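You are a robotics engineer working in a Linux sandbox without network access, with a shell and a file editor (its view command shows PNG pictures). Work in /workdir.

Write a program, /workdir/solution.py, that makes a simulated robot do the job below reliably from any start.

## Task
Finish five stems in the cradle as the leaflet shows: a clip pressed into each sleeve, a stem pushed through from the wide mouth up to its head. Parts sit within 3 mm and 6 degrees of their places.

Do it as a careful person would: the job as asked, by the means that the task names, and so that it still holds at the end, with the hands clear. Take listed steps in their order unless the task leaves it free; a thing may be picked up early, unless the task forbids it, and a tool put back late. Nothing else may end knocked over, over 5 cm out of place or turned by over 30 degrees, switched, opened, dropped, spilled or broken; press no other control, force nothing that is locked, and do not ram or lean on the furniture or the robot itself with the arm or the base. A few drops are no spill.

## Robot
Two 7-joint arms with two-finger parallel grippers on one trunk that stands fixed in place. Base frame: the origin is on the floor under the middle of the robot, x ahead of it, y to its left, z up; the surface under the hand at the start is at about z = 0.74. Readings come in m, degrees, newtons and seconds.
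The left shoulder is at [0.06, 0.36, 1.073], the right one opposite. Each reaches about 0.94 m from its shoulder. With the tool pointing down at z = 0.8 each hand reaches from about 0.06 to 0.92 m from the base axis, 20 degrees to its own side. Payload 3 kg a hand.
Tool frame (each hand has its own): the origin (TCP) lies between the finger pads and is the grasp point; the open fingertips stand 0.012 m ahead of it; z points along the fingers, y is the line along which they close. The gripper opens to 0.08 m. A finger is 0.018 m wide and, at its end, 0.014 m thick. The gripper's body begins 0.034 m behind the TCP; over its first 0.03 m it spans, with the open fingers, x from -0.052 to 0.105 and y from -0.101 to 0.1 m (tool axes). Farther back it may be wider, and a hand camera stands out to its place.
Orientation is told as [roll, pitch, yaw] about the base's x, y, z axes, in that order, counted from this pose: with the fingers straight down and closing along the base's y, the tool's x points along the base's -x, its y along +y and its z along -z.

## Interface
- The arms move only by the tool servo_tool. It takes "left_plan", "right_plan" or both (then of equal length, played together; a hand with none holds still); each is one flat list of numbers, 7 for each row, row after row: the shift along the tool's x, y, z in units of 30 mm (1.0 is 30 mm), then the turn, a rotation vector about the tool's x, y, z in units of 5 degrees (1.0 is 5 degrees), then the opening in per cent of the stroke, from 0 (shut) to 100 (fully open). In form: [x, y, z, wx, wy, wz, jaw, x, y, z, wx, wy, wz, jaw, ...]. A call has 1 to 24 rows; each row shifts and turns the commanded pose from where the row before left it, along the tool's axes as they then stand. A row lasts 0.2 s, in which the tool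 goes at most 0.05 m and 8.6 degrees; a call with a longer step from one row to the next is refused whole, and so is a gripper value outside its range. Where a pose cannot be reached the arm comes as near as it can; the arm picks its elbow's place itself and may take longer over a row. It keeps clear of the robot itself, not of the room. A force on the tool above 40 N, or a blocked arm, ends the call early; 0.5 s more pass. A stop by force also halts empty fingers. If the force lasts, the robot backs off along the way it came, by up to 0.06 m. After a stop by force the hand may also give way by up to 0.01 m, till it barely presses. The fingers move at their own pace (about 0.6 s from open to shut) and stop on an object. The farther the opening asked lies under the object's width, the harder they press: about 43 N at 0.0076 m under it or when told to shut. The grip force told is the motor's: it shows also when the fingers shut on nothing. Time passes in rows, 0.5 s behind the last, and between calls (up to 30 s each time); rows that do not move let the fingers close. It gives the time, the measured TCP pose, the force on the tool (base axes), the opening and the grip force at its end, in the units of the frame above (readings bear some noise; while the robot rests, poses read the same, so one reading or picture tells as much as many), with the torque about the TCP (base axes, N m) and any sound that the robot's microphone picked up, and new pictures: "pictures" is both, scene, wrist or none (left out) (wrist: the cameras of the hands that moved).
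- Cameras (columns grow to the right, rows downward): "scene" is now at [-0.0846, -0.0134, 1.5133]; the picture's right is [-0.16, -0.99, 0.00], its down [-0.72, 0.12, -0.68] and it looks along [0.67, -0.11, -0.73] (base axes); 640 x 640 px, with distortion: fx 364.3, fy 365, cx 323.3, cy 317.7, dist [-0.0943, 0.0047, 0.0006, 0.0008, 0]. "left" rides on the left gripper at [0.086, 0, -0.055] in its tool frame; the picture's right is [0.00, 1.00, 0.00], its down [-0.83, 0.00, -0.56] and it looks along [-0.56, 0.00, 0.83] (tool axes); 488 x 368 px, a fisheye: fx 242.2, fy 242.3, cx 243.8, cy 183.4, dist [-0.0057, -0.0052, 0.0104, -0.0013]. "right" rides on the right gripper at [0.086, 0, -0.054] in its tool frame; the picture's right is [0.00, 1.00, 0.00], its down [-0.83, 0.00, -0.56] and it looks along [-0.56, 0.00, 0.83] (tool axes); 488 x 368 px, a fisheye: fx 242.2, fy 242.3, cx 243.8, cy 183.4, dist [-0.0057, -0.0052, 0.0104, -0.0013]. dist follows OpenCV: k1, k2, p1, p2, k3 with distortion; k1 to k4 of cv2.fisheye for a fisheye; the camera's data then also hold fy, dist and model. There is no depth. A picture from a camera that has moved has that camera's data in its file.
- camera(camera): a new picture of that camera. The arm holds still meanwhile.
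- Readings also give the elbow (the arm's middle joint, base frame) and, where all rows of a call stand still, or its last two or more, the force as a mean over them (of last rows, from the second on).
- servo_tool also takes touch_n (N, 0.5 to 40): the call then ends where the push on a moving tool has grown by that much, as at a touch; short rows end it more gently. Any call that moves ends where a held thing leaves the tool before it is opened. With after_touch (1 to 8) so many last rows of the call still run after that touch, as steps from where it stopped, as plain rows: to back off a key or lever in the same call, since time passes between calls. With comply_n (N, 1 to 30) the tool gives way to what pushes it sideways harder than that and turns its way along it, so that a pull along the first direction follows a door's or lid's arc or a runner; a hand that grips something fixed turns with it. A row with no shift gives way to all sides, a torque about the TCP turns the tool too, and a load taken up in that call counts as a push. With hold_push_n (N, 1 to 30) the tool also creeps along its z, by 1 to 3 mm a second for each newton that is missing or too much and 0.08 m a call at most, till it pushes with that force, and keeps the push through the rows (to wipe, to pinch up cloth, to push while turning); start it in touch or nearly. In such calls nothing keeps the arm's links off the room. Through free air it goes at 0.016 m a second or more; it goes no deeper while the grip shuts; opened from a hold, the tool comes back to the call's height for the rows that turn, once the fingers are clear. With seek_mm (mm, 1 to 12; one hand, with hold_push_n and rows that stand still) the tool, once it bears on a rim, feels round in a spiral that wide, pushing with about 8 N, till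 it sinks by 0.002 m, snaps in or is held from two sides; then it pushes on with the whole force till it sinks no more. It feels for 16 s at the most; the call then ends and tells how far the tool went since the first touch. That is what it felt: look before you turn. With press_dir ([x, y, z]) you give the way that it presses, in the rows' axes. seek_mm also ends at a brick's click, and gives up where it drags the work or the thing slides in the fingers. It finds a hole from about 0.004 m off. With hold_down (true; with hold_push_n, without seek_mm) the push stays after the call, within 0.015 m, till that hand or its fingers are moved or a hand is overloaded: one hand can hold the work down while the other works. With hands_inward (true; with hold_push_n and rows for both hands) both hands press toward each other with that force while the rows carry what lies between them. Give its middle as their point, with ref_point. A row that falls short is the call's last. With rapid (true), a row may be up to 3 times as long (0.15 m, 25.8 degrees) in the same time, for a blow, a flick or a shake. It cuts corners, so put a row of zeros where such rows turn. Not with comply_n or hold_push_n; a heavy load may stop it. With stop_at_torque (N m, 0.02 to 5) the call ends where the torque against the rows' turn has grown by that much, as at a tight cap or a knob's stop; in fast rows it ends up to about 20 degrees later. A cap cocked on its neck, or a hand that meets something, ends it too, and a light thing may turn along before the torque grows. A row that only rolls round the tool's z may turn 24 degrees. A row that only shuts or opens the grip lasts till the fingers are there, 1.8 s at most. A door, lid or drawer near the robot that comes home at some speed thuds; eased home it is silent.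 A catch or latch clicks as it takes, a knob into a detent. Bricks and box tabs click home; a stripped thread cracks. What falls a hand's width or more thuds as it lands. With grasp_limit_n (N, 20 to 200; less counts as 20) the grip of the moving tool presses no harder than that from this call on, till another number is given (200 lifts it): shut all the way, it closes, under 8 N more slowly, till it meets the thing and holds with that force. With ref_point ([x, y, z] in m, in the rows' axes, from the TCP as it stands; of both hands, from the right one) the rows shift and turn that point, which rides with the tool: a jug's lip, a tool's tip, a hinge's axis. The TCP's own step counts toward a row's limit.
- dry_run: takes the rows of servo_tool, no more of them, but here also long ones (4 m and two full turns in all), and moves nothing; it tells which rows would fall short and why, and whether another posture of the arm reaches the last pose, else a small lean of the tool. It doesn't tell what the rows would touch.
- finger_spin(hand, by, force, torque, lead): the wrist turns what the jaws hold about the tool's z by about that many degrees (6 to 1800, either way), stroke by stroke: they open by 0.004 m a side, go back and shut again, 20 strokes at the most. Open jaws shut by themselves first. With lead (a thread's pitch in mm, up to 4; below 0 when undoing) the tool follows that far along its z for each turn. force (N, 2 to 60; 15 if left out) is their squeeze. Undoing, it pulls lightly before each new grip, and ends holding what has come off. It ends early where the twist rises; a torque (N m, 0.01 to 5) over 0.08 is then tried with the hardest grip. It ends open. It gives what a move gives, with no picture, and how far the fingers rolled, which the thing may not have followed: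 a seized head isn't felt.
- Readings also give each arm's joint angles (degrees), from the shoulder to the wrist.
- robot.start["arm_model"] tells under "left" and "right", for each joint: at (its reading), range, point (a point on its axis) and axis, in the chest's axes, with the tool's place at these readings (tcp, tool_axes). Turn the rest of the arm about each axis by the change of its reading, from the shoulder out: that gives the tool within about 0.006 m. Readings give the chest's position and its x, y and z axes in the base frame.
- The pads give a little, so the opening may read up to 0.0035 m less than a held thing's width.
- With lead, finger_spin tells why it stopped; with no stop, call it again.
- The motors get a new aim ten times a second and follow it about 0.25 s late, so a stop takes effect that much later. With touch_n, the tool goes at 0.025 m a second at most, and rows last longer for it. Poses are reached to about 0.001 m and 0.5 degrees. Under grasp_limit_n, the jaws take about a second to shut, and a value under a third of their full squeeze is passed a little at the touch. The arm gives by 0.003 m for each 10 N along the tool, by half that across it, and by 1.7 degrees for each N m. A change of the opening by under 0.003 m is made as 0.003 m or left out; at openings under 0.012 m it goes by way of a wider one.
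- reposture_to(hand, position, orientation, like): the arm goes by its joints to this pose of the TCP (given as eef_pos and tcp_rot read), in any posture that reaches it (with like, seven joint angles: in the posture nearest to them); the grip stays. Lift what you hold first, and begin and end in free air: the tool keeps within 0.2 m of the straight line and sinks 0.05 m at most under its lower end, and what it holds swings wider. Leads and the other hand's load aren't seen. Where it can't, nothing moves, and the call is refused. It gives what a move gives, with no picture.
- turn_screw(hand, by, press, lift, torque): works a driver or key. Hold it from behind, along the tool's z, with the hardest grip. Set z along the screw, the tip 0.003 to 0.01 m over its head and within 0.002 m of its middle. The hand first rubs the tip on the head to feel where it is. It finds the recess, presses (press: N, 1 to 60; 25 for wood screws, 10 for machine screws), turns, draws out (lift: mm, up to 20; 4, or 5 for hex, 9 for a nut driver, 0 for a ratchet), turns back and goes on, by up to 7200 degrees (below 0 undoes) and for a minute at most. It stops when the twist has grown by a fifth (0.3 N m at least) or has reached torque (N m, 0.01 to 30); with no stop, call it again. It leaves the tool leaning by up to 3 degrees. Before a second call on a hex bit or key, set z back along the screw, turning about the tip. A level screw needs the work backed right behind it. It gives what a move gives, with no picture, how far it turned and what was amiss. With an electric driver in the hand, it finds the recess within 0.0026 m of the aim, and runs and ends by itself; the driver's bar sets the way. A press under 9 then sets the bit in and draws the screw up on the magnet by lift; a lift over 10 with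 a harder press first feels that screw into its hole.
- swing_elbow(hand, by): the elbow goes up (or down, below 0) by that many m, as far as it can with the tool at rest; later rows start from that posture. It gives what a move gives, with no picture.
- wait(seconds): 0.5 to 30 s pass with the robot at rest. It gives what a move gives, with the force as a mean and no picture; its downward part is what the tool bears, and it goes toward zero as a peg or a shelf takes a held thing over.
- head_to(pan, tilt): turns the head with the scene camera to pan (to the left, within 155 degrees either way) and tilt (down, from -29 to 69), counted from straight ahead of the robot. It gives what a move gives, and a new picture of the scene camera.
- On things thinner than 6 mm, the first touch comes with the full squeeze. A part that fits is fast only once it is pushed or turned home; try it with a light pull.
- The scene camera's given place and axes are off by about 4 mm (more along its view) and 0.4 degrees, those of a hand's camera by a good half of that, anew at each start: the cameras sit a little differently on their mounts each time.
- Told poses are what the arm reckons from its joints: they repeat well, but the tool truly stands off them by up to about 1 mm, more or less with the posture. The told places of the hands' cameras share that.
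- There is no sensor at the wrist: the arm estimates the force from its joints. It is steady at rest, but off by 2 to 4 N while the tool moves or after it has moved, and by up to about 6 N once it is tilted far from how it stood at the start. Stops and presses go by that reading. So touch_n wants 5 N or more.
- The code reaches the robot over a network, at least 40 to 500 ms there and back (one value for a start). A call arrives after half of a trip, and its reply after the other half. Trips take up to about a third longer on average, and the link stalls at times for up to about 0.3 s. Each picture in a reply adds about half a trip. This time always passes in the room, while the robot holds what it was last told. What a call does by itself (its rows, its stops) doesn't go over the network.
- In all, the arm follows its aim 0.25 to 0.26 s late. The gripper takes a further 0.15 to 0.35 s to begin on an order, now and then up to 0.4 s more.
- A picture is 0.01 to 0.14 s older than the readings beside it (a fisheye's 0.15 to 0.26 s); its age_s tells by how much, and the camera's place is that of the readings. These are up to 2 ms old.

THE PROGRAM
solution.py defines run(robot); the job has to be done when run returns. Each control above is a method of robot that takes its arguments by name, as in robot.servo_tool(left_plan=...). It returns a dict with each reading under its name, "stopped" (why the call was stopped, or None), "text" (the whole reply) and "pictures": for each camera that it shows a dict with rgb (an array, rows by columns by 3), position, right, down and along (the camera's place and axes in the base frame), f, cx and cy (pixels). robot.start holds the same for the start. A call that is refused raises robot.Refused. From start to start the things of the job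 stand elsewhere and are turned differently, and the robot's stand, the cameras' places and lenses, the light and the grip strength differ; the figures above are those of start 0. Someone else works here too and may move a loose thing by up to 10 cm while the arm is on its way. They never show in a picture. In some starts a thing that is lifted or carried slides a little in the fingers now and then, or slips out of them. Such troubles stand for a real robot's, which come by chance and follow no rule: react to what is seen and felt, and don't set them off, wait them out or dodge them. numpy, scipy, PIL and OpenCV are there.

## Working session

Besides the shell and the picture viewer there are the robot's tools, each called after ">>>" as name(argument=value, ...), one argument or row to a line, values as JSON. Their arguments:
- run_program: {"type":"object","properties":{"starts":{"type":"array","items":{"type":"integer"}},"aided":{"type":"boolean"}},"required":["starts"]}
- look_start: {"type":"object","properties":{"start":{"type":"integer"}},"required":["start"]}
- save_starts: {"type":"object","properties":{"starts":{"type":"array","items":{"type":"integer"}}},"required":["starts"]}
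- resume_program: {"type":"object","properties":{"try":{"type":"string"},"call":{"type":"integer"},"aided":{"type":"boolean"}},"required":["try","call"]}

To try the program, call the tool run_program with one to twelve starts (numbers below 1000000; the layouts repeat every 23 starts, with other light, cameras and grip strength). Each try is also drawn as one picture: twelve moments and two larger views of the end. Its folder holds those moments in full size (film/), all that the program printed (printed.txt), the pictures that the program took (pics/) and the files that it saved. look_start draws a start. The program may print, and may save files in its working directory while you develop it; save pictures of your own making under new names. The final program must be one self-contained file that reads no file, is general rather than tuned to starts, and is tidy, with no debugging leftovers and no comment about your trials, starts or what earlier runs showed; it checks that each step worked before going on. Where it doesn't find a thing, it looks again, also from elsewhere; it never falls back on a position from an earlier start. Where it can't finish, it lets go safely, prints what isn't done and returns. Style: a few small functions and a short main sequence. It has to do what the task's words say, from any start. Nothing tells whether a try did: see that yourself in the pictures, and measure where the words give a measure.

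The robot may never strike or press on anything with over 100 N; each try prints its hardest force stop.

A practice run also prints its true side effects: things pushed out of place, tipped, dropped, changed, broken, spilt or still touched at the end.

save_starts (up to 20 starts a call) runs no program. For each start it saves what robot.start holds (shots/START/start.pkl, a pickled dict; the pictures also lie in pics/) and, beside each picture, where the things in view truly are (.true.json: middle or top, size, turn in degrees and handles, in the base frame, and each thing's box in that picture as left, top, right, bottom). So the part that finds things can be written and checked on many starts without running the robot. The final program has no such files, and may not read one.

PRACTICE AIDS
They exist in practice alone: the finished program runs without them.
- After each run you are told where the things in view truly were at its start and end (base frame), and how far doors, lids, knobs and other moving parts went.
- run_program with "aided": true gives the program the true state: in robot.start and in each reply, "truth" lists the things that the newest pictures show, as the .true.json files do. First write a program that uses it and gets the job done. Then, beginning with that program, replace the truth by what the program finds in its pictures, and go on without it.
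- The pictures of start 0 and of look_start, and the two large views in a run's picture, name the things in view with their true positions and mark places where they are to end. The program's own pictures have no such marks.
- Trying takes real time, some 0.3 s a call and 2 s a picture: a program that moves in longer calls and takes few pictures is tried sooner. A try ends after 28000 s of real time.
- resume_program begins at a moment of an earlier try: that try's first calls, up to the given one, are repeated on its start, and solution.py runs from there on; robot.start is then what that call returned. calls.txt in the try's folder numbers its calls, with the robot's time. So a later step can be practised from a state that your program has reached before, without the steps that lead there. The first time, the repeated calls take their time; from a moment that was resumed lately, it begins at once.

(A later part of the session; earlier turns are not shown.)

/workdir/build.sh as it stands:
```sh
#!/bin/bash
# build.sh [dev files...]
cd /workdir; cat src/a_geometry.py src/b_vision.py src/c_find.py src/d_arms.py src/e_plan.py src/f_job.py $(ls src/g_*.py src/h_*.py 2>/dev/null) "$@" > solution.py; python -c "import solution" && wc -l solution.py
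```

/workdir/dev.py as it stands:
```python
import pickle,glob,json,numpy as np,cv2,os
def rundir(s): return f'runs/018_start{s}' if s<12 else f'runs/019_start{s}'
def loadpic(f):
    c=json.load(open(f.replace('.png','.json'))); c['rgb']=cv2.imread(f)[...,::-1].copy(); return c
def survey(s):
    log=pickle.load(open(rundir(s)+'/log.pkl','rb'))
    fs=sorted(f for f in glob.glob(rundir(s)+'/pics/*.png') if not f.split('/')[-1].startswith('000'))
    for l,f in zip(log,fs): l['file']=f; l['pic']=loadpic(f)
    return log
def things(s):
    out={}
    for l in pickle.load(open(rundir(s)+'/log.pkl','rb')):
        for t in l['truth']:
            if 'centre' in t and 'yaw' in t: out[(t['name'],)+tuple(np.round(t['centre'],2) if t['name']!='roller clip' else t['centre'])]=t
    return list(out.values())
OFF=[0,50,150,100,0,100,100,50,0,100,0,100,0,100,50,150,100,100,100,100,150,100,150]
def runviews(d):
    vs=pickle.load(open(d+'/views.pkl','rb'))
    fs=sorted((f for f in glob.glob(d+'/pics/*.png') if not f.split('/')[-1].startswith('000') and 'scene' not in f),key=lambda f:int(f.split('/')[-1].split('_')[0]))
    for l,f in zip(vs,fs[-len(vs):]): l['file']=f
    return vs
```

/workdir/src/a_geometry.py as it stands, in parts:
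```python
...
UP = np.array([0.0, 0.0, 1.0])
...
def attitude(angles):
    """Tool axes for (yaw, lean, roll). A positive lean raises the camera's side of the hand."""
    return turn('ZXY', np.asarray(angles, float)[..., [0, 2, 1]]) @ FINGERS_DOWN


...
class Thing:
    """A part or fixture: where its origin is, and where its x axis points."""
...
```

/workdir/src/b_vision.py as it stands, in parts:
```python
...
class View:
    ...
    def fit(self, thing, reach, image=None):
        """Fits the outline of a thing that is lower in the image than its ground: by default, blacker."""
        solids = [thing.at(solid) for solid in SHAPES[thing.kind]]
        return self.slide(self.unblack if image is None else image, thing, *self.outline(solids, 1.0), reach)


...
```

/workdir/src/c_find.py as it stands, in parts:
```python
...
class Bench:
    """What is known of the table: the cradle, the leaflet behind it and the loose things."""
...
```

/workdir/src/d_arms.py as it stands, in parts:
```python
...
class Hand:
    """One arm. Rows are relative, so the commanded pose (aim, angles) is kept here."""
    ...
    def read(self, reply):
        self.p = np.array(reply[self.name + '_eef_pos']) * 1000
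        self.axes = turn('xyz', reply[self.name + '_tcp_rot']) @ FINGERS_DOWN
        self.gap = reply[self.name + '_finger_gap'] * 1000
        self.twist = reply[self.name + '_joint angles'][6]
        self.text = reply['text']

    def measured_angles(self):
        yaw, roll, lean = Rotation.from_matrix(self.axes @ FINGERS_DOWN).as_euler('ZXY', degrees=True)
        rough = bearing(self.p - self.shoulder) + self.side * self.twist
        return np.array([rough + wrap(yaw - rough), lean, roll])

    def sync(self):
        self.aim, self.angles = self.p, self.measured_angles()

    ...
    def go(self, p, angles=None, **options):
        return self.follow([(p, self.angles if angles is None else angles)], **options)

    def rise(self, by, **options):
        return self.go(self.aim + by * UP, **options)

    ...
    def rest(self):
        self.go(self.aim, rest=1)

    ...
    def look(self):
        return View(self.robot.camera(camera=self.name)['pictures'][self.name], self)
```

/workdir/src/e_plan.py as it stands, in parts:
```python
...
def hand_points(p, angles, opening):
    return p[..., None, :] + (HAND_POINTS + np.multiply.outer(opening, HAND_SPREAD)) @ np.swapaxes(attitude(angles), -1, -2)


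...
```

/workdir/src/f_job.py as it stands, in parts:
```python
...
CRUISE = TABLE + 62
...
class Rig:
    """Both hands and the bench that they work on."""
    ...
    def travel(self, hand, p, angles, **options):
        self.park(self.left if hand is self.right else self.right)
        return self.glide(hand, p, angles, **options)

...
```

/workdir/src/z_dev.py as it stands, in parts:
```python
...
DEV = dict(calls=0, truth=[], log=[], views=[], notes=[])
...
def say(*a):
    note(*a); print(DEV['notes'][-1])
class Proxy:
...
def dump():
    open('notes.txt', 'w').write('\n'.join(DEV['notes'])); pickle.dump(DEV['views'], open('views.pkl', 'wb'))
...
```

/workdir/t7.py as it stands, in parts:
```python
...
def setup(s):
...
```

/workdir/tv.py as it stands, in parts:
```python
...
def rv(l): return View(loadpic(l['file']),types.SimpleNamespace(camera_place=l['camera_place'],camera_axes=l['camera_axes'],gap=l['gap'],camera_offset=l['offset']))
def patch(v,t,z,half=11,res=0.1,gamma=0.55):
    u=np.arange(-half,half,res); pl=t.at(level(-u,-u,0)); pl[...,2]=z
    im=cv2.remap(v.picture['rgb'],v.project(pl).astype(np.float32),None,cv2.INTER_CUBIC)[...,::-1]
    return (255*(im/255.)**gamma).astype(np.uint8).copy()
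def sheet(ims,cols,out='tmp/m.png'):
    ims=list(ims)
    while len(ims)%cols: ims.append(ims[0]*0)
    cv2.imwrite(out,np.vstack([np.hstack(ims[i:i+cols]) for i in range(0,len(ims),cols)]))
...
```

View /workdir/runs/022_start3/film.png

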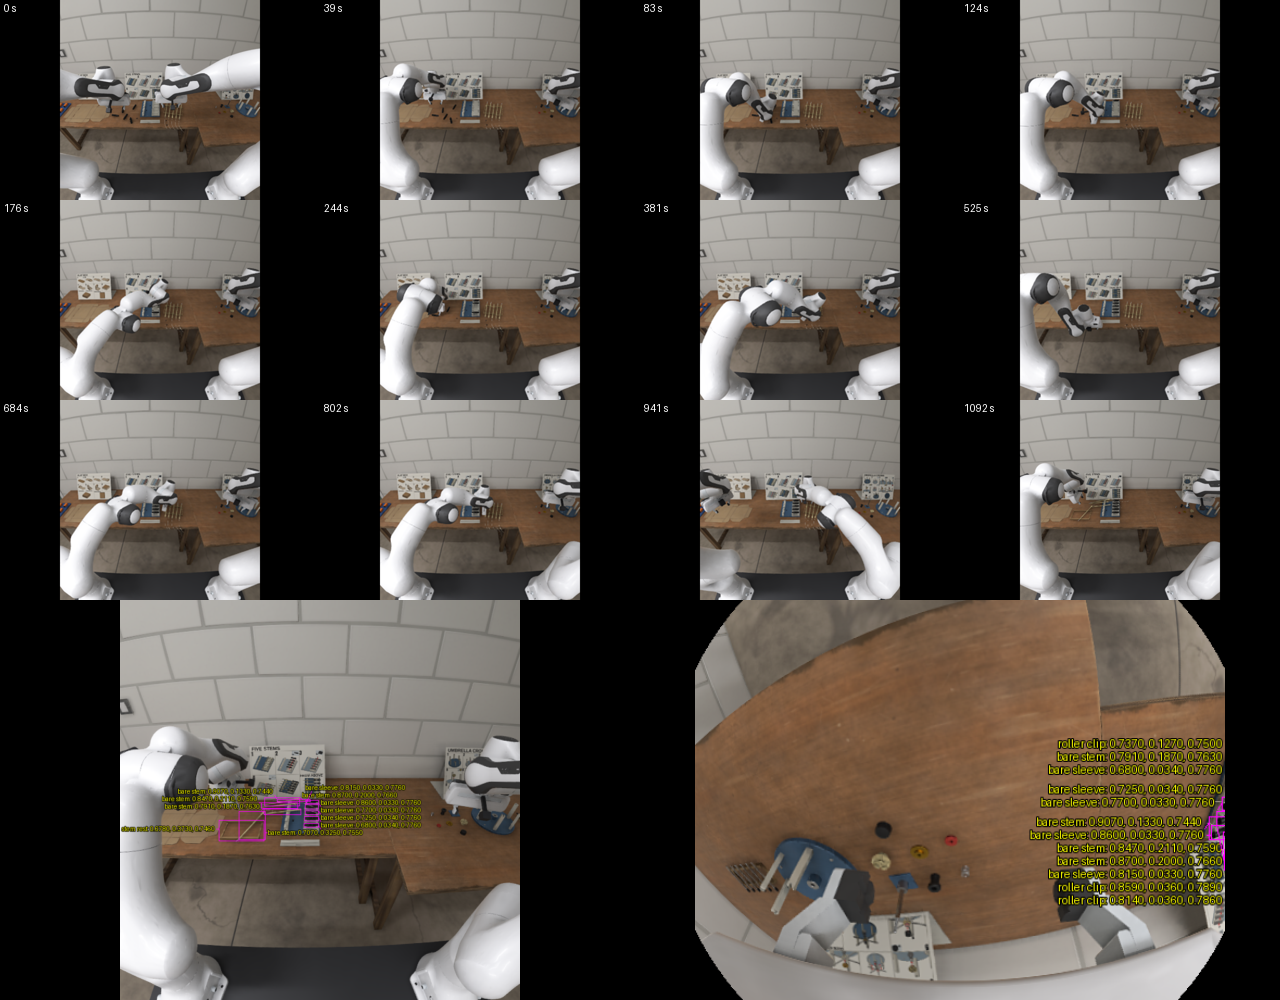

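```bash
cd /workdir && grep "##\|force\|heard\|reach" runs/022_start3/notes.txt | cut -c1-190 | head -110
```

```text
[30] ## cradle [768.7  33.1 740. ] -0.29813005389584646 {'sleeve': 6, 'clip': 6, 'stem': 5, 'bar': 1}
[33] ## inspect sleeve [651.1 321.3 747.9] 165 s0.74 err [-0.9  0.3 -0.1] -0 left 12s
[33] ## plan 0.1 left [90. 25.  0.] o80 -> GOAL [858.7  32.7 775. ] 90 0s
[41] ## take True gap 67.7 15s
[44] ## in_hand sleeve [856.3  32.9 805.1] 90 s0.68 err [-1.7 -0.1 -0.9] -0 shift [ 0.   0.9 -0. ] 0s
[53] ## seat_sleeve sleeve [858.1  33.6 775. ] 90 s0.56 err [-1.9  0.6 -1. ] -0 true [860.  33. 776.] 53s
[56] ## inspect sleeve [604.9 259.6 747.9] 20 s0.64 err [-1.1  0.6 -0.1] -0 left 7s
[56] ## plan 0.1 left [-90.  25.  -0.] o80 -> GOAL [678.7  33.6 775. ] 90 0s
[66] ## take True gap 67.7 16s
[69] ## in_hand sleeve [680.1  33.8 805. ] 90 s0.70 err [ 0.1 -0.2 -1. ] -0 shift [ 0. -1.  0.] 0s
[78] ## seat_sleeve sleeve [680.   33.9 775. ] 90 s0.71 err [-0.  -0.1 -1. ] -0 true [680.  34. 776.] 48s
[81] ## inspect sleeve [740.3 369.8 747.9] -171 s0.71 err [-0.7 -0.2 -0.1] -1 left 5s
[81] ## plan 0.1 left [90. 25.  0.] o80 -> GOAL [813.7  32.9 775. ] 90 0s
[88] ## take True gap 67.7 16s
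[91] ## in_hand sleeve [768.9 260.8 805.2] 90 s0.03 err [-21.1   1.8  57.2] -75 shift [-0.  -3.7  0. ] 0s
[93] l 3 [801.4  60.7 817.1] [   0.    24.7 -112. ] F [-1.2 -0.3  0.3] gap 0.0   ['left hand out of reach, approached as far as the arm can: row 2 (row 2: the arm is stretched; short by 0.00
[94] l 2 [800.3  59.2 816.5] [   0.    24.8 -112. ] F [-0.1 -1.   0.7] gap 0.0   ['left hand out of reach, approached as far as the arm can: row 1 (row 1: the arm is stretched; short by 0.01
[95] l 2 [799.9  58.4 816.4] [   0.1   24.8 -112. ] F [-0.5 -0.7  0.1] gap 0.0   ['left hand out of reach, approached as far as the arm can: row 1 (row 1: the arm is stretched; short by 0.01
[96] l 2 [799.7  57.5 816.5] [   0.1   24.8 -112. ] F [-0.3 -0.9  0.2] gap 0.0   ['left hand out of reach, approached as far as the arm can: row 1 (row 1: the arm is stretched; short by 0.01
[97] l 2 [799.4  56.4 816.6] [   0.2   24.8 -112. ] F [-0.5 -0.7 -0.3] gap 0.0   ['left hand out of reach, approached as far as the arm can: row 1 (row 1: the arm is stretched; short by 0.01
[98] l 2 [799.3  55.4 816.7] [   0.2   24.8 -112. ] F [-0.5 -0.7 -0.8] gap 0.0   ['left hand out of reach, approached as far as the arm can: row 1 (row 1: the arm is stretched; short by 0.01
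[100] l 2 [797.7  56.6 795.9] [   0.3   24.8 -112. ] F [-0.5 -0.5  1.8] gap 0.0   ['left hand out of reach, approached as far as the arm can: row 1 (row 1: the arm is stretched; short by 0.0
[101] l 2 [797.2  55.5 795.9] [   0.3   24.8 -112. ] F [-0.6  0.2  0.6] gap 0.0   ['left hand out of reach, approached as far as the arm can: row 1 (row 1: the arm is stretched; short by 0.0
[102] l 2 [796.8  54.5 795.8] [   0.3   24.8 -112. ] F [-0.9  0.1 -0.1] gap 0.0   ['left hand out of reach, approached as far as the arm can: row 1 (row 1: the arm is stretched; short by 0.0
[103] l 2 [796.6  53.3 796.1] [   0.4   24.4 -111.9] F [-0.5  0.8  0.4] gap 0.0   ['left hand out of reach, approached as far as the arm can: row 1 (row 1: the arm is stretched; short by 0.0
[104] l 2 [796.3  52.6 796.9] [   0.4   24.5 -112. ] F [-0.6 -0.2  0.4] gap 0.0   ['left hand out of reach, approached as far as the arm can: row 1 (row 1: the arm is stretched; short by 0.0
[105] l 2 [795.6  51.6 796.1] [   0.4   24.5 -112. ] F [-0.8 -0.3  0.2] gap 0.0   ['left hand out of reach, approached as far as the arm can: row 1 (row 1: the arm is stretched; short by 0.0
[106] l 2 [795.7  51.5 796.6] [   0.4   24.6 -112. ] F [-0.1 -0.9 -0.9] gap 0.0   ['left hand out of reach, approached as far as the arm can: row 1 (row 1: the arm is stretched; short by 0.0
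[107] l 1 [794.8  51.9 791.8] [   0.3   24.5 -112. ] F [ 0.2 -0.4 -0.4] gap 0.0 {'touch_n': 6} stopped in row 1 (left hand): the force on the tool changed by as much as was asked; the comman
[111] ## seat_sleeve FAILED 47s
[114] ## inspect sleeve [788.6 259.2 747.9] 165 s0.72 err [-1.4  0.2 -0.1] 0 left 5s
[114] ## plan 0.1 left [90. 25.  0.] o80 -> GOAL [813.7  32.9 775. ] 90 0s
[122] ## take True gap 67.7 17s
[125] ## in_hand sleeve [812.8  33.5 805.7] 90 s0.68 err [-1.2  0.5 -0.3] -0 shift [ 0.  0. -0.] 0s
[133] ## seat_sleeve sleeve [812.6  34.1 775. ] 90 s0.58 err [-1.4  0.1 -1. ] 0 true [814.  34. 776.] 49s
[136] ## inspect sleeve [667.9 427.7 747.9] -100 s0.67 err [-1.1 -0.3 -0.1] -1 left 8s
[136] ## plan 0.1 left [90. 25.  0.] o80 -> GOAL [768.7  33.1 775. ] 90 0s
[145] ## take True gap 67.7 20s
[149] ## in_hand sleeve [767.3  32.9 805.8] 90 s0.68 err [-1.7 -0.1 -0.2] -1 shift [-0.   0.7 -0. ] 0s
[155] ## seat_sleeve sleeve [767.6  34.  775. ] 90 s0.58 err [-2.4  1.  -1. ] -0 true [770.  33. 776.] 49s
[161] ## inspect GONE sleeve [ 694.3 -128.2  747.9] 0.47 10s
[190] ## inspect sleeve [751.9 317.1 747.9] 172 s0.69 err [-1.1  0.1 -0.1] -1 left 6s
[190] ## plan 0.1 left [90. 25.  0.] o80 -> GOAL [723.7  33.4 775. ] 90 0s
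[195] ## take True gap 67.7 7s
[198] ## in_hand sleeve [722.3  34.1 806.4] 90 s0.56 err [-1.7  0.1 -0.6] -0 shift [-0.   0.8 -0. ] 0s
[210] ## seat_sleeve sleeve [722.7  34.3 775. ] 90 s0.56 err [-1.3  0.3 -1. ] -0 true [724.  34. 776.] 93s
[214] ## inspect clip [605.  -64.2 742.5] 147 s0.50 err [-1.  -0.2  0.5] -2 left 8s
[214] ## plan 1.3 left [90. 25.  0.] o19 -> GOAL [858.1  35.7 785.5] 90 0s
[221] ## take True gap 10.5 18s
[224] ## in_hand clip [852.   36.2 805.3] 90 s0.78 err [-2.   0.2  0.3] -0 shift [ 0. -1.  0.] 0s
[246] l 14 [861.3  34.  800.9] [  0.   25.1 180. ] F [-1.3  1.3  5.7] gap 0.0 {'touch_n': 18} stopped in row 12 (left hand): the force on the tool changed by as much as was asked; the comman
[247] ## press_clip FAILED 70s
[249] l 2 [562.5 231.2 754.2] [  0.2  10.  164.8] F [0.1 0.  2. ] gap 79.7 {'touch_n': 8} stopped in row 2 (left hand): the force on the tool changed by as much as was asked; the commanded p
[251] ## inspect clip [634.7 209.6 742.5] -70 s0.58 err [-1.3 -0.4  0.5] -2 left 10s
[251] ## plan 1.3 left [90. 25.  0.] o19 -> GOAL [858.1  35.7 785.5] 90 0s
[258] ## take True gap 10.5 15s
[262] ## in_hand clip [850.2  37.9 805.2] 90 s0.65 err [-0.8 -0.1  0.2] -0 shift [-0.   0.2 -0. ] 0s
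[266] l 1 [860.   35.6 803. ] [   0.2   25.2 -179.5] F [-0.5  1.7  1.8] gap 10.5 {'touch_n': 6} stopped in row 1 (left hand): the force on the tool changed by as much as was asked; the comma
[277] ## press_clip FAILED 67s
[281] ## inspect clip [807.1  94.6 750.5] 153 s0.53 err [-0.9  0.6  0.5] 2 left 7s
[281] ## plan 1.7 left [90. 10.  0.] o19 -> clip [590.  233.1 742.5] 90 1s
[288] ## take True gap 10.5 14s
[299] ## inspect clip [588.5 233.3 742.5] 88 s0.62 err [-0.5  0.3  0.5] -2 left 8s
[299] ## plan 0.1 left [90. 25.  0.] o19 -> GOAL [858.1  35.7 785.5] 90 0s
[310] l 1 [589.2 233.1 755.1] [ -0.1  24.9 177.6] F [-0.4 -0.3  1.1] gap 18.5 {'touch_n': 6} stopped in row 1 (left hand): the force on the tool changed by as much as was asked; the commande
[312] ## take True gap 10.5 17s
[315] ## in_hand clip [851.2  37.7 803.6] 90 s0.89 err [-0.8  0.7  0.6] -0 shift [ 0.  -1.3  0. ] 0s
[320] l 1 [858.1  35.6 804.2] [   0.    24.9 -179.9] F [-0.2  1.8  2.6] gap 10.5 {'touch_n': 6} stopped in row 1 (left hand): the force on the tool changed by as much as was asked; the comma
[332] l 1 [861.7  36.1 808. ] [   0.    24.9 -180. ] F [-1.6  0.   1.6] gap 0.0 {'touch_n': 6} stopped in row 1 (left hand): the force on the tool changed by as much as was asked; the comman
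[333] l 14 [864.1  35.5 806.1] [   0.2   25.4 -179.8] F [-5.1  2.5 18. ] gap 0.0 {'touch_n': 18}  ['heard: snap']
[334] ## press_clip snap [858.1  35.7 785.5] 103s
[338] ## inspect clip [553.6 -68.8 742.5] -79 s0.65 err [-1.4  0.2  0.5] 1 left 12s
[338] ## plan 0.1 left [90. 20.  0.] o19 -> GOAL [812.6  36.2 785.5] 90 0s
[344] ## take True gap 10.5 18s
[348] ## in_hand clip [809.4  37.5 804.2] 90 s0.74 err [0.4 0.5 2.2] 0 shift [ 0.  -1.5  0. ] 0s
[368] ## press_clip FAILED 77s
[372] ## inspect clip on its side [708.9 -58.8 743.8] 74 s0.56 err [-104.1  -95.8  -42.2] -16 left 8s
[372] ## plan 5.1 left [-180.    0.    0.] o23 -> clip on its side [610.  233.1 743.8] 90 0s
[377] l 1 [709.5 -50.  757.4] [   0.1    0.  -106.6] F [-0.9  1.  -0.1] gap 24.3 {'touch_n': 6} stopped in row 1 (left hand): the force on the tool changed by as much as was asked; the comma
[377] ## take False gap 24.3 10s
[381] ## inspect clip [713.8 -56.9 742.5] -12 s0.48 err [-99.2 -93.9 -43.5] -102 left 11s
[381] ## plan 3.1 left [-90.  10.   0.] o23 -> clip [570.  253.1 742.5] 120 1s
[384] l 2 [711.6 -50.2 765.8] [   0.2   10.  -101.8] F [-0.5 -0.6  1.6] gap 22.8 {'touch_n': 6} stopped in row 2 (left hand): the force on the tool changed by as much as was asked; the comma
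[384] ## take False gap 22.8 6s
[388] ## inspect clip [714.1 -57.5 742.5] -10 s0.43 err [-98.9 -94.5 -43.5] -100 left 8s
[388] ## plan 3.3 left [-90.  10.   0.] o23 -> clip [710.  233.1 742.5] 60 1s
[390] l 2 [713.4 -51.  765.5] [ -0.1  10.2 -99.9] F [ 0.2  0.4 -0.4] gap 21.4 {'touch_n': 6} stopped in row 2 (left hand): the force on the tool changed by as much as was asked; the commande
[390] ## take False gap 21.4 7s
[394] ## inspect clip [714.  -56.8 742.5] -6 s0.35 err [-99.  -93.8 -43.5] -96 left 8s
[394] ## plan 2.9 left [-90.  10.   0.] o19 -> clip [650.  293.1 742.5] 90 1s
[397] l 2 [714.9 -50.3 765.7] [ -0.2   9.8 -96.1] F [-0.6  0.4  0. ] gap 19.0 {'touch_n': 6} stopped in row 2 (left hand): the force on the tool changed by as much as was asked; the commande
[397] ## take False gap 19.0 9s
[401] ## inspect clip [714.  -57.3 742.5] -8 s0.40 err [-99.  -94.3 -43.5] -98 left 8s
[401] ## plan 4.5 left [-90.  10.   0.] o19 -> clip [610.  233.1 742.5] 90 1s
[403] l 2 [714.8 -53.  766. ] [  0.1  10.2 -98.4] F [0.1 0.3 0.1] gap 19.0 {'touch_n': 6} stopped in row 2 (left hand): the force on the tool changed by as much as was asked; the commanded p
[403] ## take False gap 19.0 7s
[407] ## inspect clip [713.8 -57.  742.5] -7 s0.37 err [-99.2 -94.  -43.5] -97 left 9s
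[407] ## plan 4.5 right [90.  0.  0.] o23 -> clip [610.  213.1 742.5] 60 1s
[412] ## inspect clip [714.9 -55.8 742.5] -12 s0.45 no truth right 15s
[412] ## plan 5.4 right [90.  0.  0.] o23 -> clip [570.  253.1 742.5] 120 0s
[416] r 1 [712.6 -51.1 763.5] [ 0.3 -0.1 78.3] F [1.5 0.2 1. ] gap 22.6 {'touch_n': 6} stopped in row 1 (right hand): the force on the tool changed by as much as was asked; the commanded pos
[416] ## take False gap 22.6 9s
[420] ## inspect clip [713.1 -57.2 742.5] -13 s0.49 err [-99.9 -94.2 -43.5] -103 right 10s
[420] ## plan 3.6 left [-90.   0.   0.] o19 -> clip [610.  233.1 742.5] 90 1s
[425] ## inspect clip [713.8 -57.5 742.5] -9 s0.44 err [-99.2 -94.5 -43.5] -99 left 16s
[425] ## plan 4.5 left [-90.   0.   0.] o23 -> clip [710.  233.1 742.5] 0 1s
[428] l 2 [712.1 -48.9 764.5] [  0.2  -0.4 -98.9] F [-0.2  0.5  1.4] gap 23.6 {'touch_n': 6} stopped in row 2 (left hand): the force on the tool changed by as much as was asked; the commande
[428] ## take False gap 23.6 7s
[432] ## inspect clip [711.1 -58.8 742.5] -108 s0.47 err [-101.9  -95.8  -43.5] 162 left 8s
[432] ## plan 6.9 left [15.  0.  0.] o23 -> clip [610.  233.1 742.5] 270 1s
```

```bash
cd /workdir && sed -n '/^\[86\]/,/^\[92\]/p;/^\[222\]/,/^\[247\] ##/p;/^\[345\]/,/^\[368\] ##/p' runs/022_start3/notes.txt | cut -c1-170; grep "##" runs/022_start3/notes.txt | tail -22 | cut -c1-150
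```

```text
[86] l 1 [740.3 366.6 758.8] [  0.2  24.9 -80.5] F [-0.4 -0.8  0.9] gap 79.7 {'touch_n': 6}  
[87] l 1 [740.4 366.5 759.1] [  0.2  24.9 -80.5] F [-0.3 -0.9  0.8] gap 67.7 {'grasp_limit_n': 25}  
[88] l 3 [740.2 366.6 784.3] [  0.2  24.9 -80.5] F [-0.4 -0.9 -1. ] gap 67.7   
[88] ## take True gap 67.7 16s
[89] l 16 [762.9 260.7 816.6] [   0.    24.8 -112. ] F [-2.2  0.5 -0.1] gap 43.3  stopped in row 7 (left hand): the held thing left the tool; the commanded pose is now th
[90] l 2 [763.  261.  816.8] [   0.    24.9 -112. ] F [-2.5  0.3  0.4] gap 0.0   
[91] ## in_hand sleeve [768.9 260.8 805.2] 90 s0.03 err [-21.1   1.8  57.2] -75 shift [-0.  -3.7  0. ] 0s
[92] l 5 [792.6 101.4 816.4] [   0.    24.9 -112. ] F [-0.1 -0.5  1.3] gap 0.0   
[222] l 11 [853.1  36.1 817.7] [ -0.1  25.3 179.9] F [-0.4  1.1  0.5] gap 10.5   
[223] l 2 [853.1  36.  817.7] [  0.   25.3 179.9] F [-0.3  1.2  0.6] gap 10.5   
[224] ## in_hand clip [852.   36.2 805.3] 90 s0.78 err [-2.   0.2  0.3] -0 shift [ 0. -1.  0.] 0s
[225] l 2 [855.4  35.9 817.4] [  0.   25.3 179.9] F [-0.5  0.8  1. ] gap 10.5   
[226] l 2 [856.4  34.8 816.4] [  0.   25.3 179.9] F [-0.1  1.   1. ] gap 10.5   
[227] l 1 [856.7  35.  807.6] [  0.   25.3 179.9] F [0.6 0.8 1.2] gap 10.5 {'touch_n': 6}  
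[228] l 2 [857.8  35.1 807.8] [  0.   25.3 179.9] F [0.5 0.2 0.9] gap 10.5   
[229] l 2 [856.6  35.3 806.7] [  0.   25.3 179.9] F [0.6 0.7 0.5] gap 10.5   
[230] l 2 [857.6  35.1 807.7] [  0.   25.3 179.9] F [-0.1  0.9 -0.5] gap 10.5   
[231] l 1 [857.8  35.6 799.4] [  0.   25.3 180. ] F [-0.6  0.8  2.3] gap 10.5 {'touch_n': 6}  
[232] l 1 [857.7  35.6 799. ] [  0.   25.3 179.9] F [-0.9  0.4  1.6] gap 23.5   
[233] l 2 [856.6  34.9 817.9] [ -0.1  25.3 179.9] F [0.9 0.4 0.9] gap 23.5   
[234] l 1 [857.7  35.3 818.5] [  0.   25.4 179.9] F [1.  0.4 0.9] gap 0.0   
[235] l 2 [859.6  35.6 816.8] [  0.   25.3 180. ] F [-0.1 -0.6  1.3] gap 0.0   
[236] l 2 [860.4  34.5 816.9] [  0.   25.3 180. ] F [-0.6 -0.5  1.3] gap 0.0   
[237] l 1 [859.7  34.5 811.5] [ -0.1  25.4 179.9] F [-0.7 -0.1  1.7] gap 0.0 {'touch_n': 6}  
[238] l 2 [860.8  35.8 811.7] [  0.   25.4 180. ] F [-1.6 -0.1  1.3] gap 0.0   
[239] l 2 [860.9  35.7 811.9] [  0.   25.4 180. ] F [-1.3  0.3  1.5] gap 0.0   
[240] l 2 [860.8  34.8 811.9] [  0.   25.4 180. ] F [-0.8  0.5  1.2] gap 0.0   
[241] l 2 [860.8  34.8 811.9] [  0.   25.4 180. ] F [-0.8  0.6  1.2] gap 0.0   
[242] l 2 [860.9  35.8 810.7] [  0.   25.4 180. ] F [-0.9 -0.3  1.5] gap 0.0   
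[243] l 2 [860.9  34.5 811.9] [  0.   25.4 180. ] F [-1.   0.1  1.2] gap 0.0   
[244] l 2 [860.9  35.6 810.9] [  0.   25.3 180. ] F [-1.3  0.6  1.2] gap 0.0   
[245] l 1 [860.   35.7 803.2] [  0.   25.3 179.9] F [-2.4  1.6  1.6] gap 0.0 {'touch_n': 6}  
[246] l 14 [861.3  34.  800.9] [  0.   25.1 180. ] F [-1.3  1.3  5.7] gap 0.0 {'touch_n': 18} stopped in row 12 (left hand): the force on the tool changed by as much as w
[247] l 3 [860.   35.5 823.8] [  0.   25.1 180. ] F [-0.8  0.1  0. ] gap 0.0   
[247] ## press_clip FAILED 70s
[345] l 24 [779.   23.7 816.7] [  -0.1   20.3 -156.8] F [-0.9  0.5  0.3] gap 10.5   
[346] l 4 [810.   37.  816.8] [   0.    20.5 -179.7] F [-0.1 -0.4 -0.4] gap 10.5   
[347] l 2 [810.   36.8 816.9] [   0.    20.5 -179.7] F [ 0.  -0.3 -0.5] gap 10.5   
[348] ## in_hand clip [809.4  37.5 804.2] 90 s0.74 err [0.4 0.5 2.2] 0 shift [ 0.  -1.5  0. ] 0s
[349] l 2 [811.2  36.  816.3] [   0.    20.5 -179.7] F [-0.4  0.1 -0.8] gap 10.5   
[350] l 1 [811.2  36.3 806.7] [   0.    20.5 -179.7] F [-0.9  0.   1.8] gap 10.5 {'touch_n': 6}  
[351] l 2 [811.2  36.5 806.6] [   0.    20.5 -179.7] F [-0.8  0.   1.8] gap 10.5   
[352] l 2 [812.   36.3 806.1] [   0.    20.5 -179.7] F [-0.9  0.   1.1] gap 10.5   
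[353] l 1 [812.6  36.  800.2] [   0.    20.6 -179.7] F [-0.6  1.2  3.5] gap 10.5 {'touch_n': 6}  
[354] l 1 [812.2  35.7 798.4] [   0.1   20.4 -179.7] F [-0.6  0.   1.7] gap 23.5   
[355] l 2 [811.9  36.6 818.4] [   0.    20.4 -179.7] F [-0.9  0.  -0.8] gap 23.5   
[356] l 1 [811.9  36.5 818.7] [   0.    20.4 -179.7] F [-0.9  0.  -0.8] gap 0.0   
[357] l 2 [815.1  36.2 818.4] [   0.    20.4 -179.7] F [-1.   0.1 -0.6] gap 0.0   
[358] l 2 [816.3  36.5 818.3] [   0.    20.4 -179.7] F [-1.  -0.1 -0.8] gap 0.0   
[359] l 1 [816.3  36.7 811.1] [   0.    20.3 -179.7] F [-2.2 -0.2  1. ] gap 0.0 {'touch_n': 6}  
[360] l 2 [816.4  36.8 811.2] [   0.    20.4 -179.7] F [-2.1 -0.2  1. ] gap 0.0   
[361] l 2 [817.3  35.8 810.5] [   0.    20.3 -179.7] F [-2.4  0.1  0.6] gap 0.0   
[362] l 2 [817.1  37.  811. ] [   0.    20.4 -179.7] F [-2.3  0.   0.4] gap 0.0   
[363] l 2 [817.1  37.  810.9] [   0.    20.4 -179.7] F [-2.3  0.   0.4] gap 0.0   
[364] l 2 [816.2  36.  810.8] [   0.    20.4 -179.7] F [-2.2  0.7  0.1] gap 0.0   
[365] l 2 [816.9  36.1 811.2] [   0.    20.3 -179.7] F [-2.   0.3  0. ] gap 0.0   
[366] l 1 [817.   36.1 803. ] [   0.    20.4 -179.7] F [-1.6 -0.1  0.1] gap 0.0 {'touch_n': 6}  
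[367] l 14 [819.3  35.4 798.4] [   0.3   20.8 -179.6] F [ 0.9 -0.3 13.2] gap 0.0 {'touch_n': 18}  
[368] l 3 [817.4  36.2 813.5] [   0.    20.3 -179.7] F [-1.2  0.2 -0.8] gap 0.0   
[368] ## press_clip FAILED 77s
[504] ## plan 4.3 right [90.  0.  0.] o23 -> clip [610.  213.1 742.5] 60 1s
[509] ## inspect clip [720.3 -58.5 742.5] -11 s0.47 err [-92.7 -95.5 -43.5] -101 right 17s
[509] ## plan 5.5 right [90.  0.  0.] o19 -> clip [610.  213.1 742.5] 120 0s
[514] ## take False gap 18.5 15s
[518] ## inspect clip [719.8 -58.5 742.5] -13 s0.47 err [-93.2 -95.5 -43.5] -103 right 10s
[518] ## plan 6.0 right [90.  0.  0.] o23 -> clip [610.  213.1 742.5] 90 1s
[523] ## take False gap 21.8 16s
[527] ## inspect clip [719.8 -58.3 742.5] -11 s0.51 err [-93.2 -95.3 -43.5] -101 right 11s
[527] ## plan 4.3 right [90.  0.  0.] o23 -> clip [570.  253.1 742.5] 120 1s
[529] ## take False gap 24.0 8s
[533] ## inspect clip [717.  -60.2 742.5] -106 s0.50 err [-96.  -97.2 -43.5] 164 right 10s
[533] ## plan 10.4 left [0. 0. 0.] o23 -> clip [650.  293.1 742.5] 60 1s
[538] ## inspect clip [720.1 -58.3 742.5] -13 s0.40 err [-92.9 -95.3 -43.5] -103 left 14s
[538] ## plan 5.4 left [-90.   0.   0.] o23 -> clip [710.  233.1 742.5] 90 1s
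[541] ## take False gap 21.6 6s
[545] ## inspect clip [717.4 -59.8 742.5] -110 s0.47 err [-95.6 -96.8 -43.5] 160 left 6s
[545] ## plan 6.2 left [15.  0.  0.] o23 -> clip [570.  253.1 742.5] 180 1s
[548] ## take False gap 24.0 7s
[552] ## inspect clip [717.1 -60.4 742.5] -112 s0.47 err [-95.9 -97.4 -43.5] 158 left 8s
[552] ## plan 8.1 left [15. 10.  4.] o23 -> clip [730.  293.1 742.5] 90 1s
[557] ## take True gap 9.7 17s
[577] ## inspect GONE clip [730.  293.1 742.5] 0.00 14s
```

```bash
cd /workdir && cat >> src/z_dev.py <<'EOF'
def checkpoint(rig):
    B = rig.bench; tup = lambda t: (t.kind, t.p, float(t.yaw), float(t.score))
    st = dict(hands=[{k: v for k, v in h.__dict__.items() if k != 'robot'} for h in rig.hands], cradle=tup(B.cradle),
              things=list(map(tup, B.things)), seated=list(map(tup, B.seated)), leaflet=B.leaflet, fixed=B.fixed, in_the_way=B.in_the_way, calls=DEV['calls'])
    open(f"cp_{DEV['calls']}.txt", 'w').write(base64.b64encode(zlib.compress(pickle.dumps(st), 9)).decode())
def restore(robot, text):
    st = pickle.loads(zlib.decompress(base64.b64decode(text))); rig = Rig.__new__(Rig); rig.hands = []
    for d in st['hands']:
        h = Hand.__new__(Hand); h.__dict__.update(d); h.robot = robot; rig.hands.append(h)
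    rig.left, rig.right = rig.hands; rig.bench = B = Bench(); B.cradle = Thing(*st['cradle']); DEV['calls'] = st['calls']
    B.things, B.seated = [Thing(*t) for t in st['things']], [Thing(*t) for t in st['seated']]
    B.leaflet, B.fixed, B.in_the_way = st['leaflet'], st['fixed'], st['in_the_way']
    return rig
EOF
cat > mkcp.py <<'EOF'
from t7 import *
import base64,zlib
H,B,fixed,sl,cl,seats=setup(3)
vs=runviews('runs/022_start3')
for h in H:
    l=[l for l in vs if l['hand']==h.name][-1]; h.camera_offset=l['offset']
tup = lambda t: (t.kind, t.p, float(t.yaw), float(t.score))
st=dict(hands=[{k:v for k,v in h.__dict__.items() if k!='robot'} for h in H],cradle=tup(B.cradle),things=[tup(replace(t,score=0.5)) for t in fixed+cl],seated=list(map(tup,seats)),leaflet=B.leaflet,fixed=B.fixed,in_the_way=B.in_the_way,calls=210)
open('tmp/cp.py','w').write('CP = %r\n'%base64.b64encode(zlib.compress(pickle.dumps(st),9)).decode())
EOF
python mkcp.py; ls -la tmp/cp.py; sed -n '205,212p' runs/022_start3/calls.txt
cat > src/x3.py <<'EOF'

def run(robot):
    robot = Proxy(robot)
    try:
        rig = restore(robot, CP); h = rig.left
        for k in rig.hands: k.read(robot.start); k.sync()
        h.jaw = 0
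        for lean, roll in ((0,0),(10,0),(20,0),(30,0),(45,0),(-20,0),(0,10),(25,12)):
            a = np.array([-150., lean, roll]); low = hand_points(np.zeros(3), a, 0.0)[:, 2].min()
            p = np.array([690, 340, 740 - low + 5])
            if lean == 0 and roll == 0: rig.travel(h, p, a)
            else: h.go(p + 8 * UP, a)
            h.go(p); h.rest(); f0 = np.array(robot.wait(seconds=0.5)['left_contact_force']); out = []
            for dz in (-4, -2, -2, -2):
                h.rise(dz, rest=1); f = np.array(robot.wait(seconds=0.5)['left_contact_force']) - f0
                out.append('%.1f@%.1f' % (h.p[2] + hand_points(np.zeros(3), h.measured_angles(), 0.0)[:, 2].min() - 740, f[2]))
            say(lean, roll, out); h.rise(15)
        a = np.array([-180., 25, 0])
        for p in (np.array([857.3, 35.2, 820]), np.array([680.4, 35.7, 820])):
            rig.travel(h, p, a)
            for d, step in (((0, 0, 10), 10), ((0, 4, 10), 12), ((0, 4, 10), 3), ((3, 4, 10), 6)):
                fix = np.zeros(3); out = []
                for k in range(4):
                    q = p - 3 * UP * (k == 3)
                    h.go(q + fix + d, rest=1); h.go(q + fix, step=step, rest=1); out.append(str(h.p - q)); fix += q - h.p
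                say(d, step, *out)
    finally:
        dump()
EOF
./build.sh src/z_dev.py tmp/cp.py src/x3.py
```

```text
{'sleeve': 240, 'clip': 12480, 'clip face down': 12480, 'clip on its side': 12480} 1008 282
-rw-r--r-- 1 agent agent 29332 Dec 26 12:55 tmp/cp.py
205 362.5 s servo_tool
206 363.7 s servo_tool
207 365.0 s servo_tool
208 366.4 s servo_tool
209 367.7 s servo_tool
210 368.0 s camera
211 371.1 s servo_tool
212 373.8 s servo_tool
1033 solution.py
```

>>> resume_program(
  try="runs/022_start3",
  call=210,
  aided=true,
)

```text
start 3: the program ran to its end; ended at 603 s after 170 calls; force stops 0; side effects: none; picture: runs/023_start3/film.png
truly, at the start (base frame, m): bare sleeve middle [0.741, 0.37, 0.748], turned -170.0 degrees; bare stem middle [0.741, -0.073, 0.755], turned -9.0 degrees; bare sleeve middle [0.606, 0.259, 0.748], turned 20.0 degrees; bare stem middle [0.733, -0.108, 0.755], turned -11.0 degrees; bare sleeve middle [0.669, 0.428, 0.748], turned -99.0 degrees; bare stem middle [0.726, -0.143, 0.755], turned -12.0 degrees; bare sleeve middle [0.652, 0.321, 0.748], turned 165.0 degrees; bare stem middle [0.719, -0.178, 0.755], turned -13.0 degrees; bare sleeve middle [0.79, 0.259, 0.748], turned 165.0 degrees; bare stem middle [0.712, -0.213, 0.755], turned -15.0 degrees; tied white cord middle [0.57, -0.086, 0.745]; tied white cord middle [0.562, -0.121, 0.744]; tied white cord middle [0.577, -0.055, 0.745]; tied white cord middle [0.554, -0.155, 0.743]; tied white cord middle [0.547, -0.186, 0.742]; clip bar middle [0.597, 0.083, 0.746], turned -90.0 degrees
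truly, at the end (base frame, m): bare sleeve middle [0.724, 0.034, 0.776], turned 90.0 degrees; bare stem middle [0.741, -0.073, 0.755], turned -9.0 degrees; bare sleeve middle [0.68, 0.034, 0.776], turned 90.0 degrees; bare stem middle [0.733, -0.108, 0.755], turned -11.0 degrees; bare sleeve middle [0.77, 0.033, 0.776], turned 90.0 degrees; bare stem middle [0.726, -0.143, 0.755], turned -12.0 degrees; bare sleeve middle [0.86, 0.033, 0.776], turned 90.0 degrees; bare stem middle [0.719, -0.178, 0.755], turned -13.0 degrees; bare sleeve middle [0.814, 0.034, 0.776], turned 90.0 degrees; bare stem middle [0.712, -0.213, 0.755], turned -15.0 degrees; roller clip middle [0.737, 0.127, 0.75], turned -12.0 degrees; roller clip middle [0.808, 0.094, 0.75], turned 151.0 degrees; roller clip middle [0.636, 0.21, 0.742], turned -68.0 degrees; roller clip middle [0.606, -0.064, 0.742], turned 149.0 degrees; clip bar middle [0.597, 0.083, 0.746], turned -90.0 degrees; tied white cord middle [0.577, -0.055, 0.745]
truly, parts that move: flat brown box right lid wing turns from 90 (shut) to 0 (open) degrees: 0 at the start, 0 to 0 on the way, 0 at the end; flat brown box right back ear turns from 90 (shut) to 0 (open) degrees: 0 at the start, 0 to 0 on the way, 0 at the end; flat brown box lid flap turns from 90 (shut) to 0 (open) degrees: 0 at the start, 0 to 0 on the way, 0 at the end; flat brown box lid turns from 90 (shut) to 0 (open) degrees: 0 at the start, 0 to 0 on the way, 0 at the end; flat brown box back wall turns from 90 (shut) to 0 (open) degrees: -0 at the start, -0 to -0 on the way, -0 at the end; flat brown box left lid wing turns from 90 (shut) to 0 (open) degrees: 0 at the start, 0 to 0 on the way, 0 at the end; flat brown box left back ear turns from 90 (shut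) to 0 (open) degrees: 0 at the start, 0 to 0 on the way, 0 at the end; white tip turns from 0 (shut) to 90 (open) degrees: 4 at the start, 4 to 4 on the way, 4 at the end
[222] 0 0 ['2.1@-0.9', '0.6@1.0', '0.6@4.2', '0.6@8.4']
[235] 10 0 ['1.7@-0.6', '0.4@1.5', '0.5@4.3', '0.5@8.3']
[248] 20 0 ['1.7@0.5', '0.6@2.1', '0.6@5.1', '0.6@9.1']
[261] 30 0 ['2.0@-0.3', '0.4@1.1', '0.4@4.6', '0.3@8.7']
[274] 45 0 ['1.6@0.5', '0.2@2.8', '0.2@6.0', '0.1@10.7']
[287] -20 0 ['1.8@-0.2', '0.5@0.6', '0.4@4.9', '0.4@9.6']
[300] 0 10 ['2.0@0.9', '0.4@2.5', '0.3@5.6', '0.3@9.9']
[313] 25 12 ['2.2@-1.0', '0.3@-0.5', '0.3@3.0', '0.2@6.8']
[323] (0, 0, 10) 10 [-0.3 -0.3  0. ] [-0.1 -0.2 -0.5] [ 0.6 -0.3  0.8] [-0.4  0.2 -0.5]
[331] (0, 4, 10) 12 [-0.3 -0.2  0.1] [ 0.2 -0.5  0. ] [ 0.4  0.6 -0.3] [-0.7  0.1  0.2]
[339] (0, 4, 10) 3 [ 0.3 -0.5 -0.2] [-0.2  0.  -0.4] [-0.4 -0.1 -0.3] [0.1 0.1 0.2]
[347] (3, 4, 10) 6 [ 0.  -0.6 -1.6] [-0.2  0.3  0.4] [ 0.1 -0.3  0.4] [ 0.3  0.5 -0.4]
[356] (0, 0, 10) 10 [-0.6 -0.1 -0.6] [0.5 0.1 0.5] [ 0.1 -0.1 -0.7] [ 0.  -0.3 -0.5]
[364] (0, 4, 10) 12 [-0.4  0.2 -0.6] [ 0.3 -0.4  0. ] [ 0.3  0.  -0.4] [-0.7 -0.2 -0.2]
[372] (0, 4, 10) 3 [ 0.3 -0.2 -1. ] [-0.2  0.1 -0.2] [ 0.1 -0.4  0. ] [ 0.1  0.5 -0.4]
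[380] (3, 4, 10) 6 [-0.3  0.  -1.5] [ 0.  -0.5 -0.2] [0.3 0.1 0.2] [-0.6  0.  -0.4]
```

```bash
cd /workdir && cat > src/x3.py <<'EOF'

def run(robot):
    robot = Proxy(robot)
    try:
        rig = restore(robot, CP); h = rig.left
        for k in rig.hands: k.read(robot.start); k.sync()
        global CRUISE
        for p, a in (([679, 35, 0], [-180, 0, 0]),):
            a = np.array(a, float); cam = np.array([p[0] - 6, p[1], 740 + 48 + 67.]); q = cam - attitude(a) @ h.camera_place
            rig.travel(h, q, a, jaw=80); h.go(q, touch_n=6); h.rest(); h.look()
        a = np.array([-180., -10, 0]); q = np.array([680 - 75, 35, 802.]); h.go(q + 10 * UP, a); h.go(q, touch_n=6); h.rest(); h.look()
        a = np.array([-90., 0, 0]); q = np.array([680, 35 - 45, 803.]); rig.travel(h, q, a); h.go(q, touch_n=6); h.rest(); h.look()
    finally:
        dump()
EOF
./build.sh src/z_dev.py tmp/cp.py src/x3.py
```

```text
1019 solution.py
```

>>> resume_program(
  try="runs/022_start3",
  call=210,
  aided=true,
)

```text
start 3: the program ran to its end; ended at 386 s after 12 calls; force stops 0; side effects: none; picture: runs/024_start3/film.png
truly, at the start (base frame, m): bare sleeve middle [0.741, 0.37, 0.748], turned -170.0 degrees; bare stem middle [0.741, -0.073, 0.755], turned -9.0 degrees; bare sleeve middle [0.606, 0.259, 0.748], turned 20.0 degrees; bare stem middle [0.733, -0.108, 0.755], turned -11.0 degrees; bare sleeve middle [0.669, 0.428, 0.748], turned -99.0 degrees; bare stem middle [0.726, -0.143, 0.755], turned -12.0 degrees; bare sleeve middle [0.652, 0.321, 0.748], turned 165.0 degrees; bare stem middle [0.719, -0.178, 0.755], turned -13.0 degrees; bare sleeve middle [0.79, 0.259, 0.748], turned 165.0 degrees; bare stem middle [0.712,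 -0.213, 0.755], turned -15.0 degrees; tied white cord middle [0.57, -0.086, 0.745]; tied white cord middle [0.562, -0.121, 0.744]; tied white cord middle [0.577, -0.055, 0.745]; tied white cord middle [0.554, -0.155, 0.743]; tied white cord middle [0.547, -0.186, 0.742]; clip bar middle [0.597, 0.083, 0.746], turned -90.0 degrees
truly, at the end (base frame, m): bare sleeve middle [0.724, 0.034, 0.776], turned 90.0 degrees; bare stem middle [0.741, -0.073, 0.755], turned -9.0 degrees; bare sleeve middle [0.68, 0.034, 0.776], turned 90.0 degrees; bare stem middle [0.733, -0.108, 0.755], turned -11.0 degrees; bare sleeve middle [0.77, 0.033, 0.776], turned 90.0 degrees; bare stem middle [0.726, -0.143, 0.755], turned -12.0 degrees; bare sleeve middle [0.86, 0.033, 0.776], turned 90.0 degrees; bare stem middle [0.719, -0.178, 0.755], turned -13.0 degrees; bare sleeve middle [0.814, 0.034, 0.776], turned 90.0 degrees; bare stem middle [0.712, -0.213, 0.755], turned -15.0 degrees; roller clip middle [0.737, 0.127, 0.75], turned -12.0 degrees; roller clip middle [0.808, 0.094, 0.75], turned 151.0 degrees; roller clip middle [0.555, -0.069, 0.742], turned -80.0 degrees; roller clip middle [0.606, -0.064, 0.742], turned 149.0 degrees; tied white cord middle [0.577, -0.055, 0.745]; clip bar middle [0.597, 0.083, 0.746], turned -90.0 degrees
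```

```bash
cd /workdir && cat > t12.py <<'EOF'
from tv import *
import sys
ims=[]
for l in runviews(sys.argv[1]):
    v=rv(l); s=v.fit(Thing('sleeve',np.array([680,34,775.]),90),[4,4,3]); print(s.p,s.yaw,v.place)
    im=patch(v,s,784,half=21,res=0.1,gamma=0.45)
    for k in range(-20,21,5): cv2.line(im,(210-10*k,0),(210-10*k,8),(0,255,255)); cv2.line(im,(0,210-10*k),(8,210-10*k),(0,255,255))
    ims.append(im)
sheet(ims,3)
EOF
python t12.py $(ls -d runs/* | tail -1)
```

```text
[678.7  33.8 775. ] 89.74454303165055 [673.2  34.6 857.4]
[678.1  34.2 775. ] 90.48899989404777 [699.3  34.3 842.7]
[678.8  32.9 775. ] 89.73563746791444 [680.   77.7 859.6]
```

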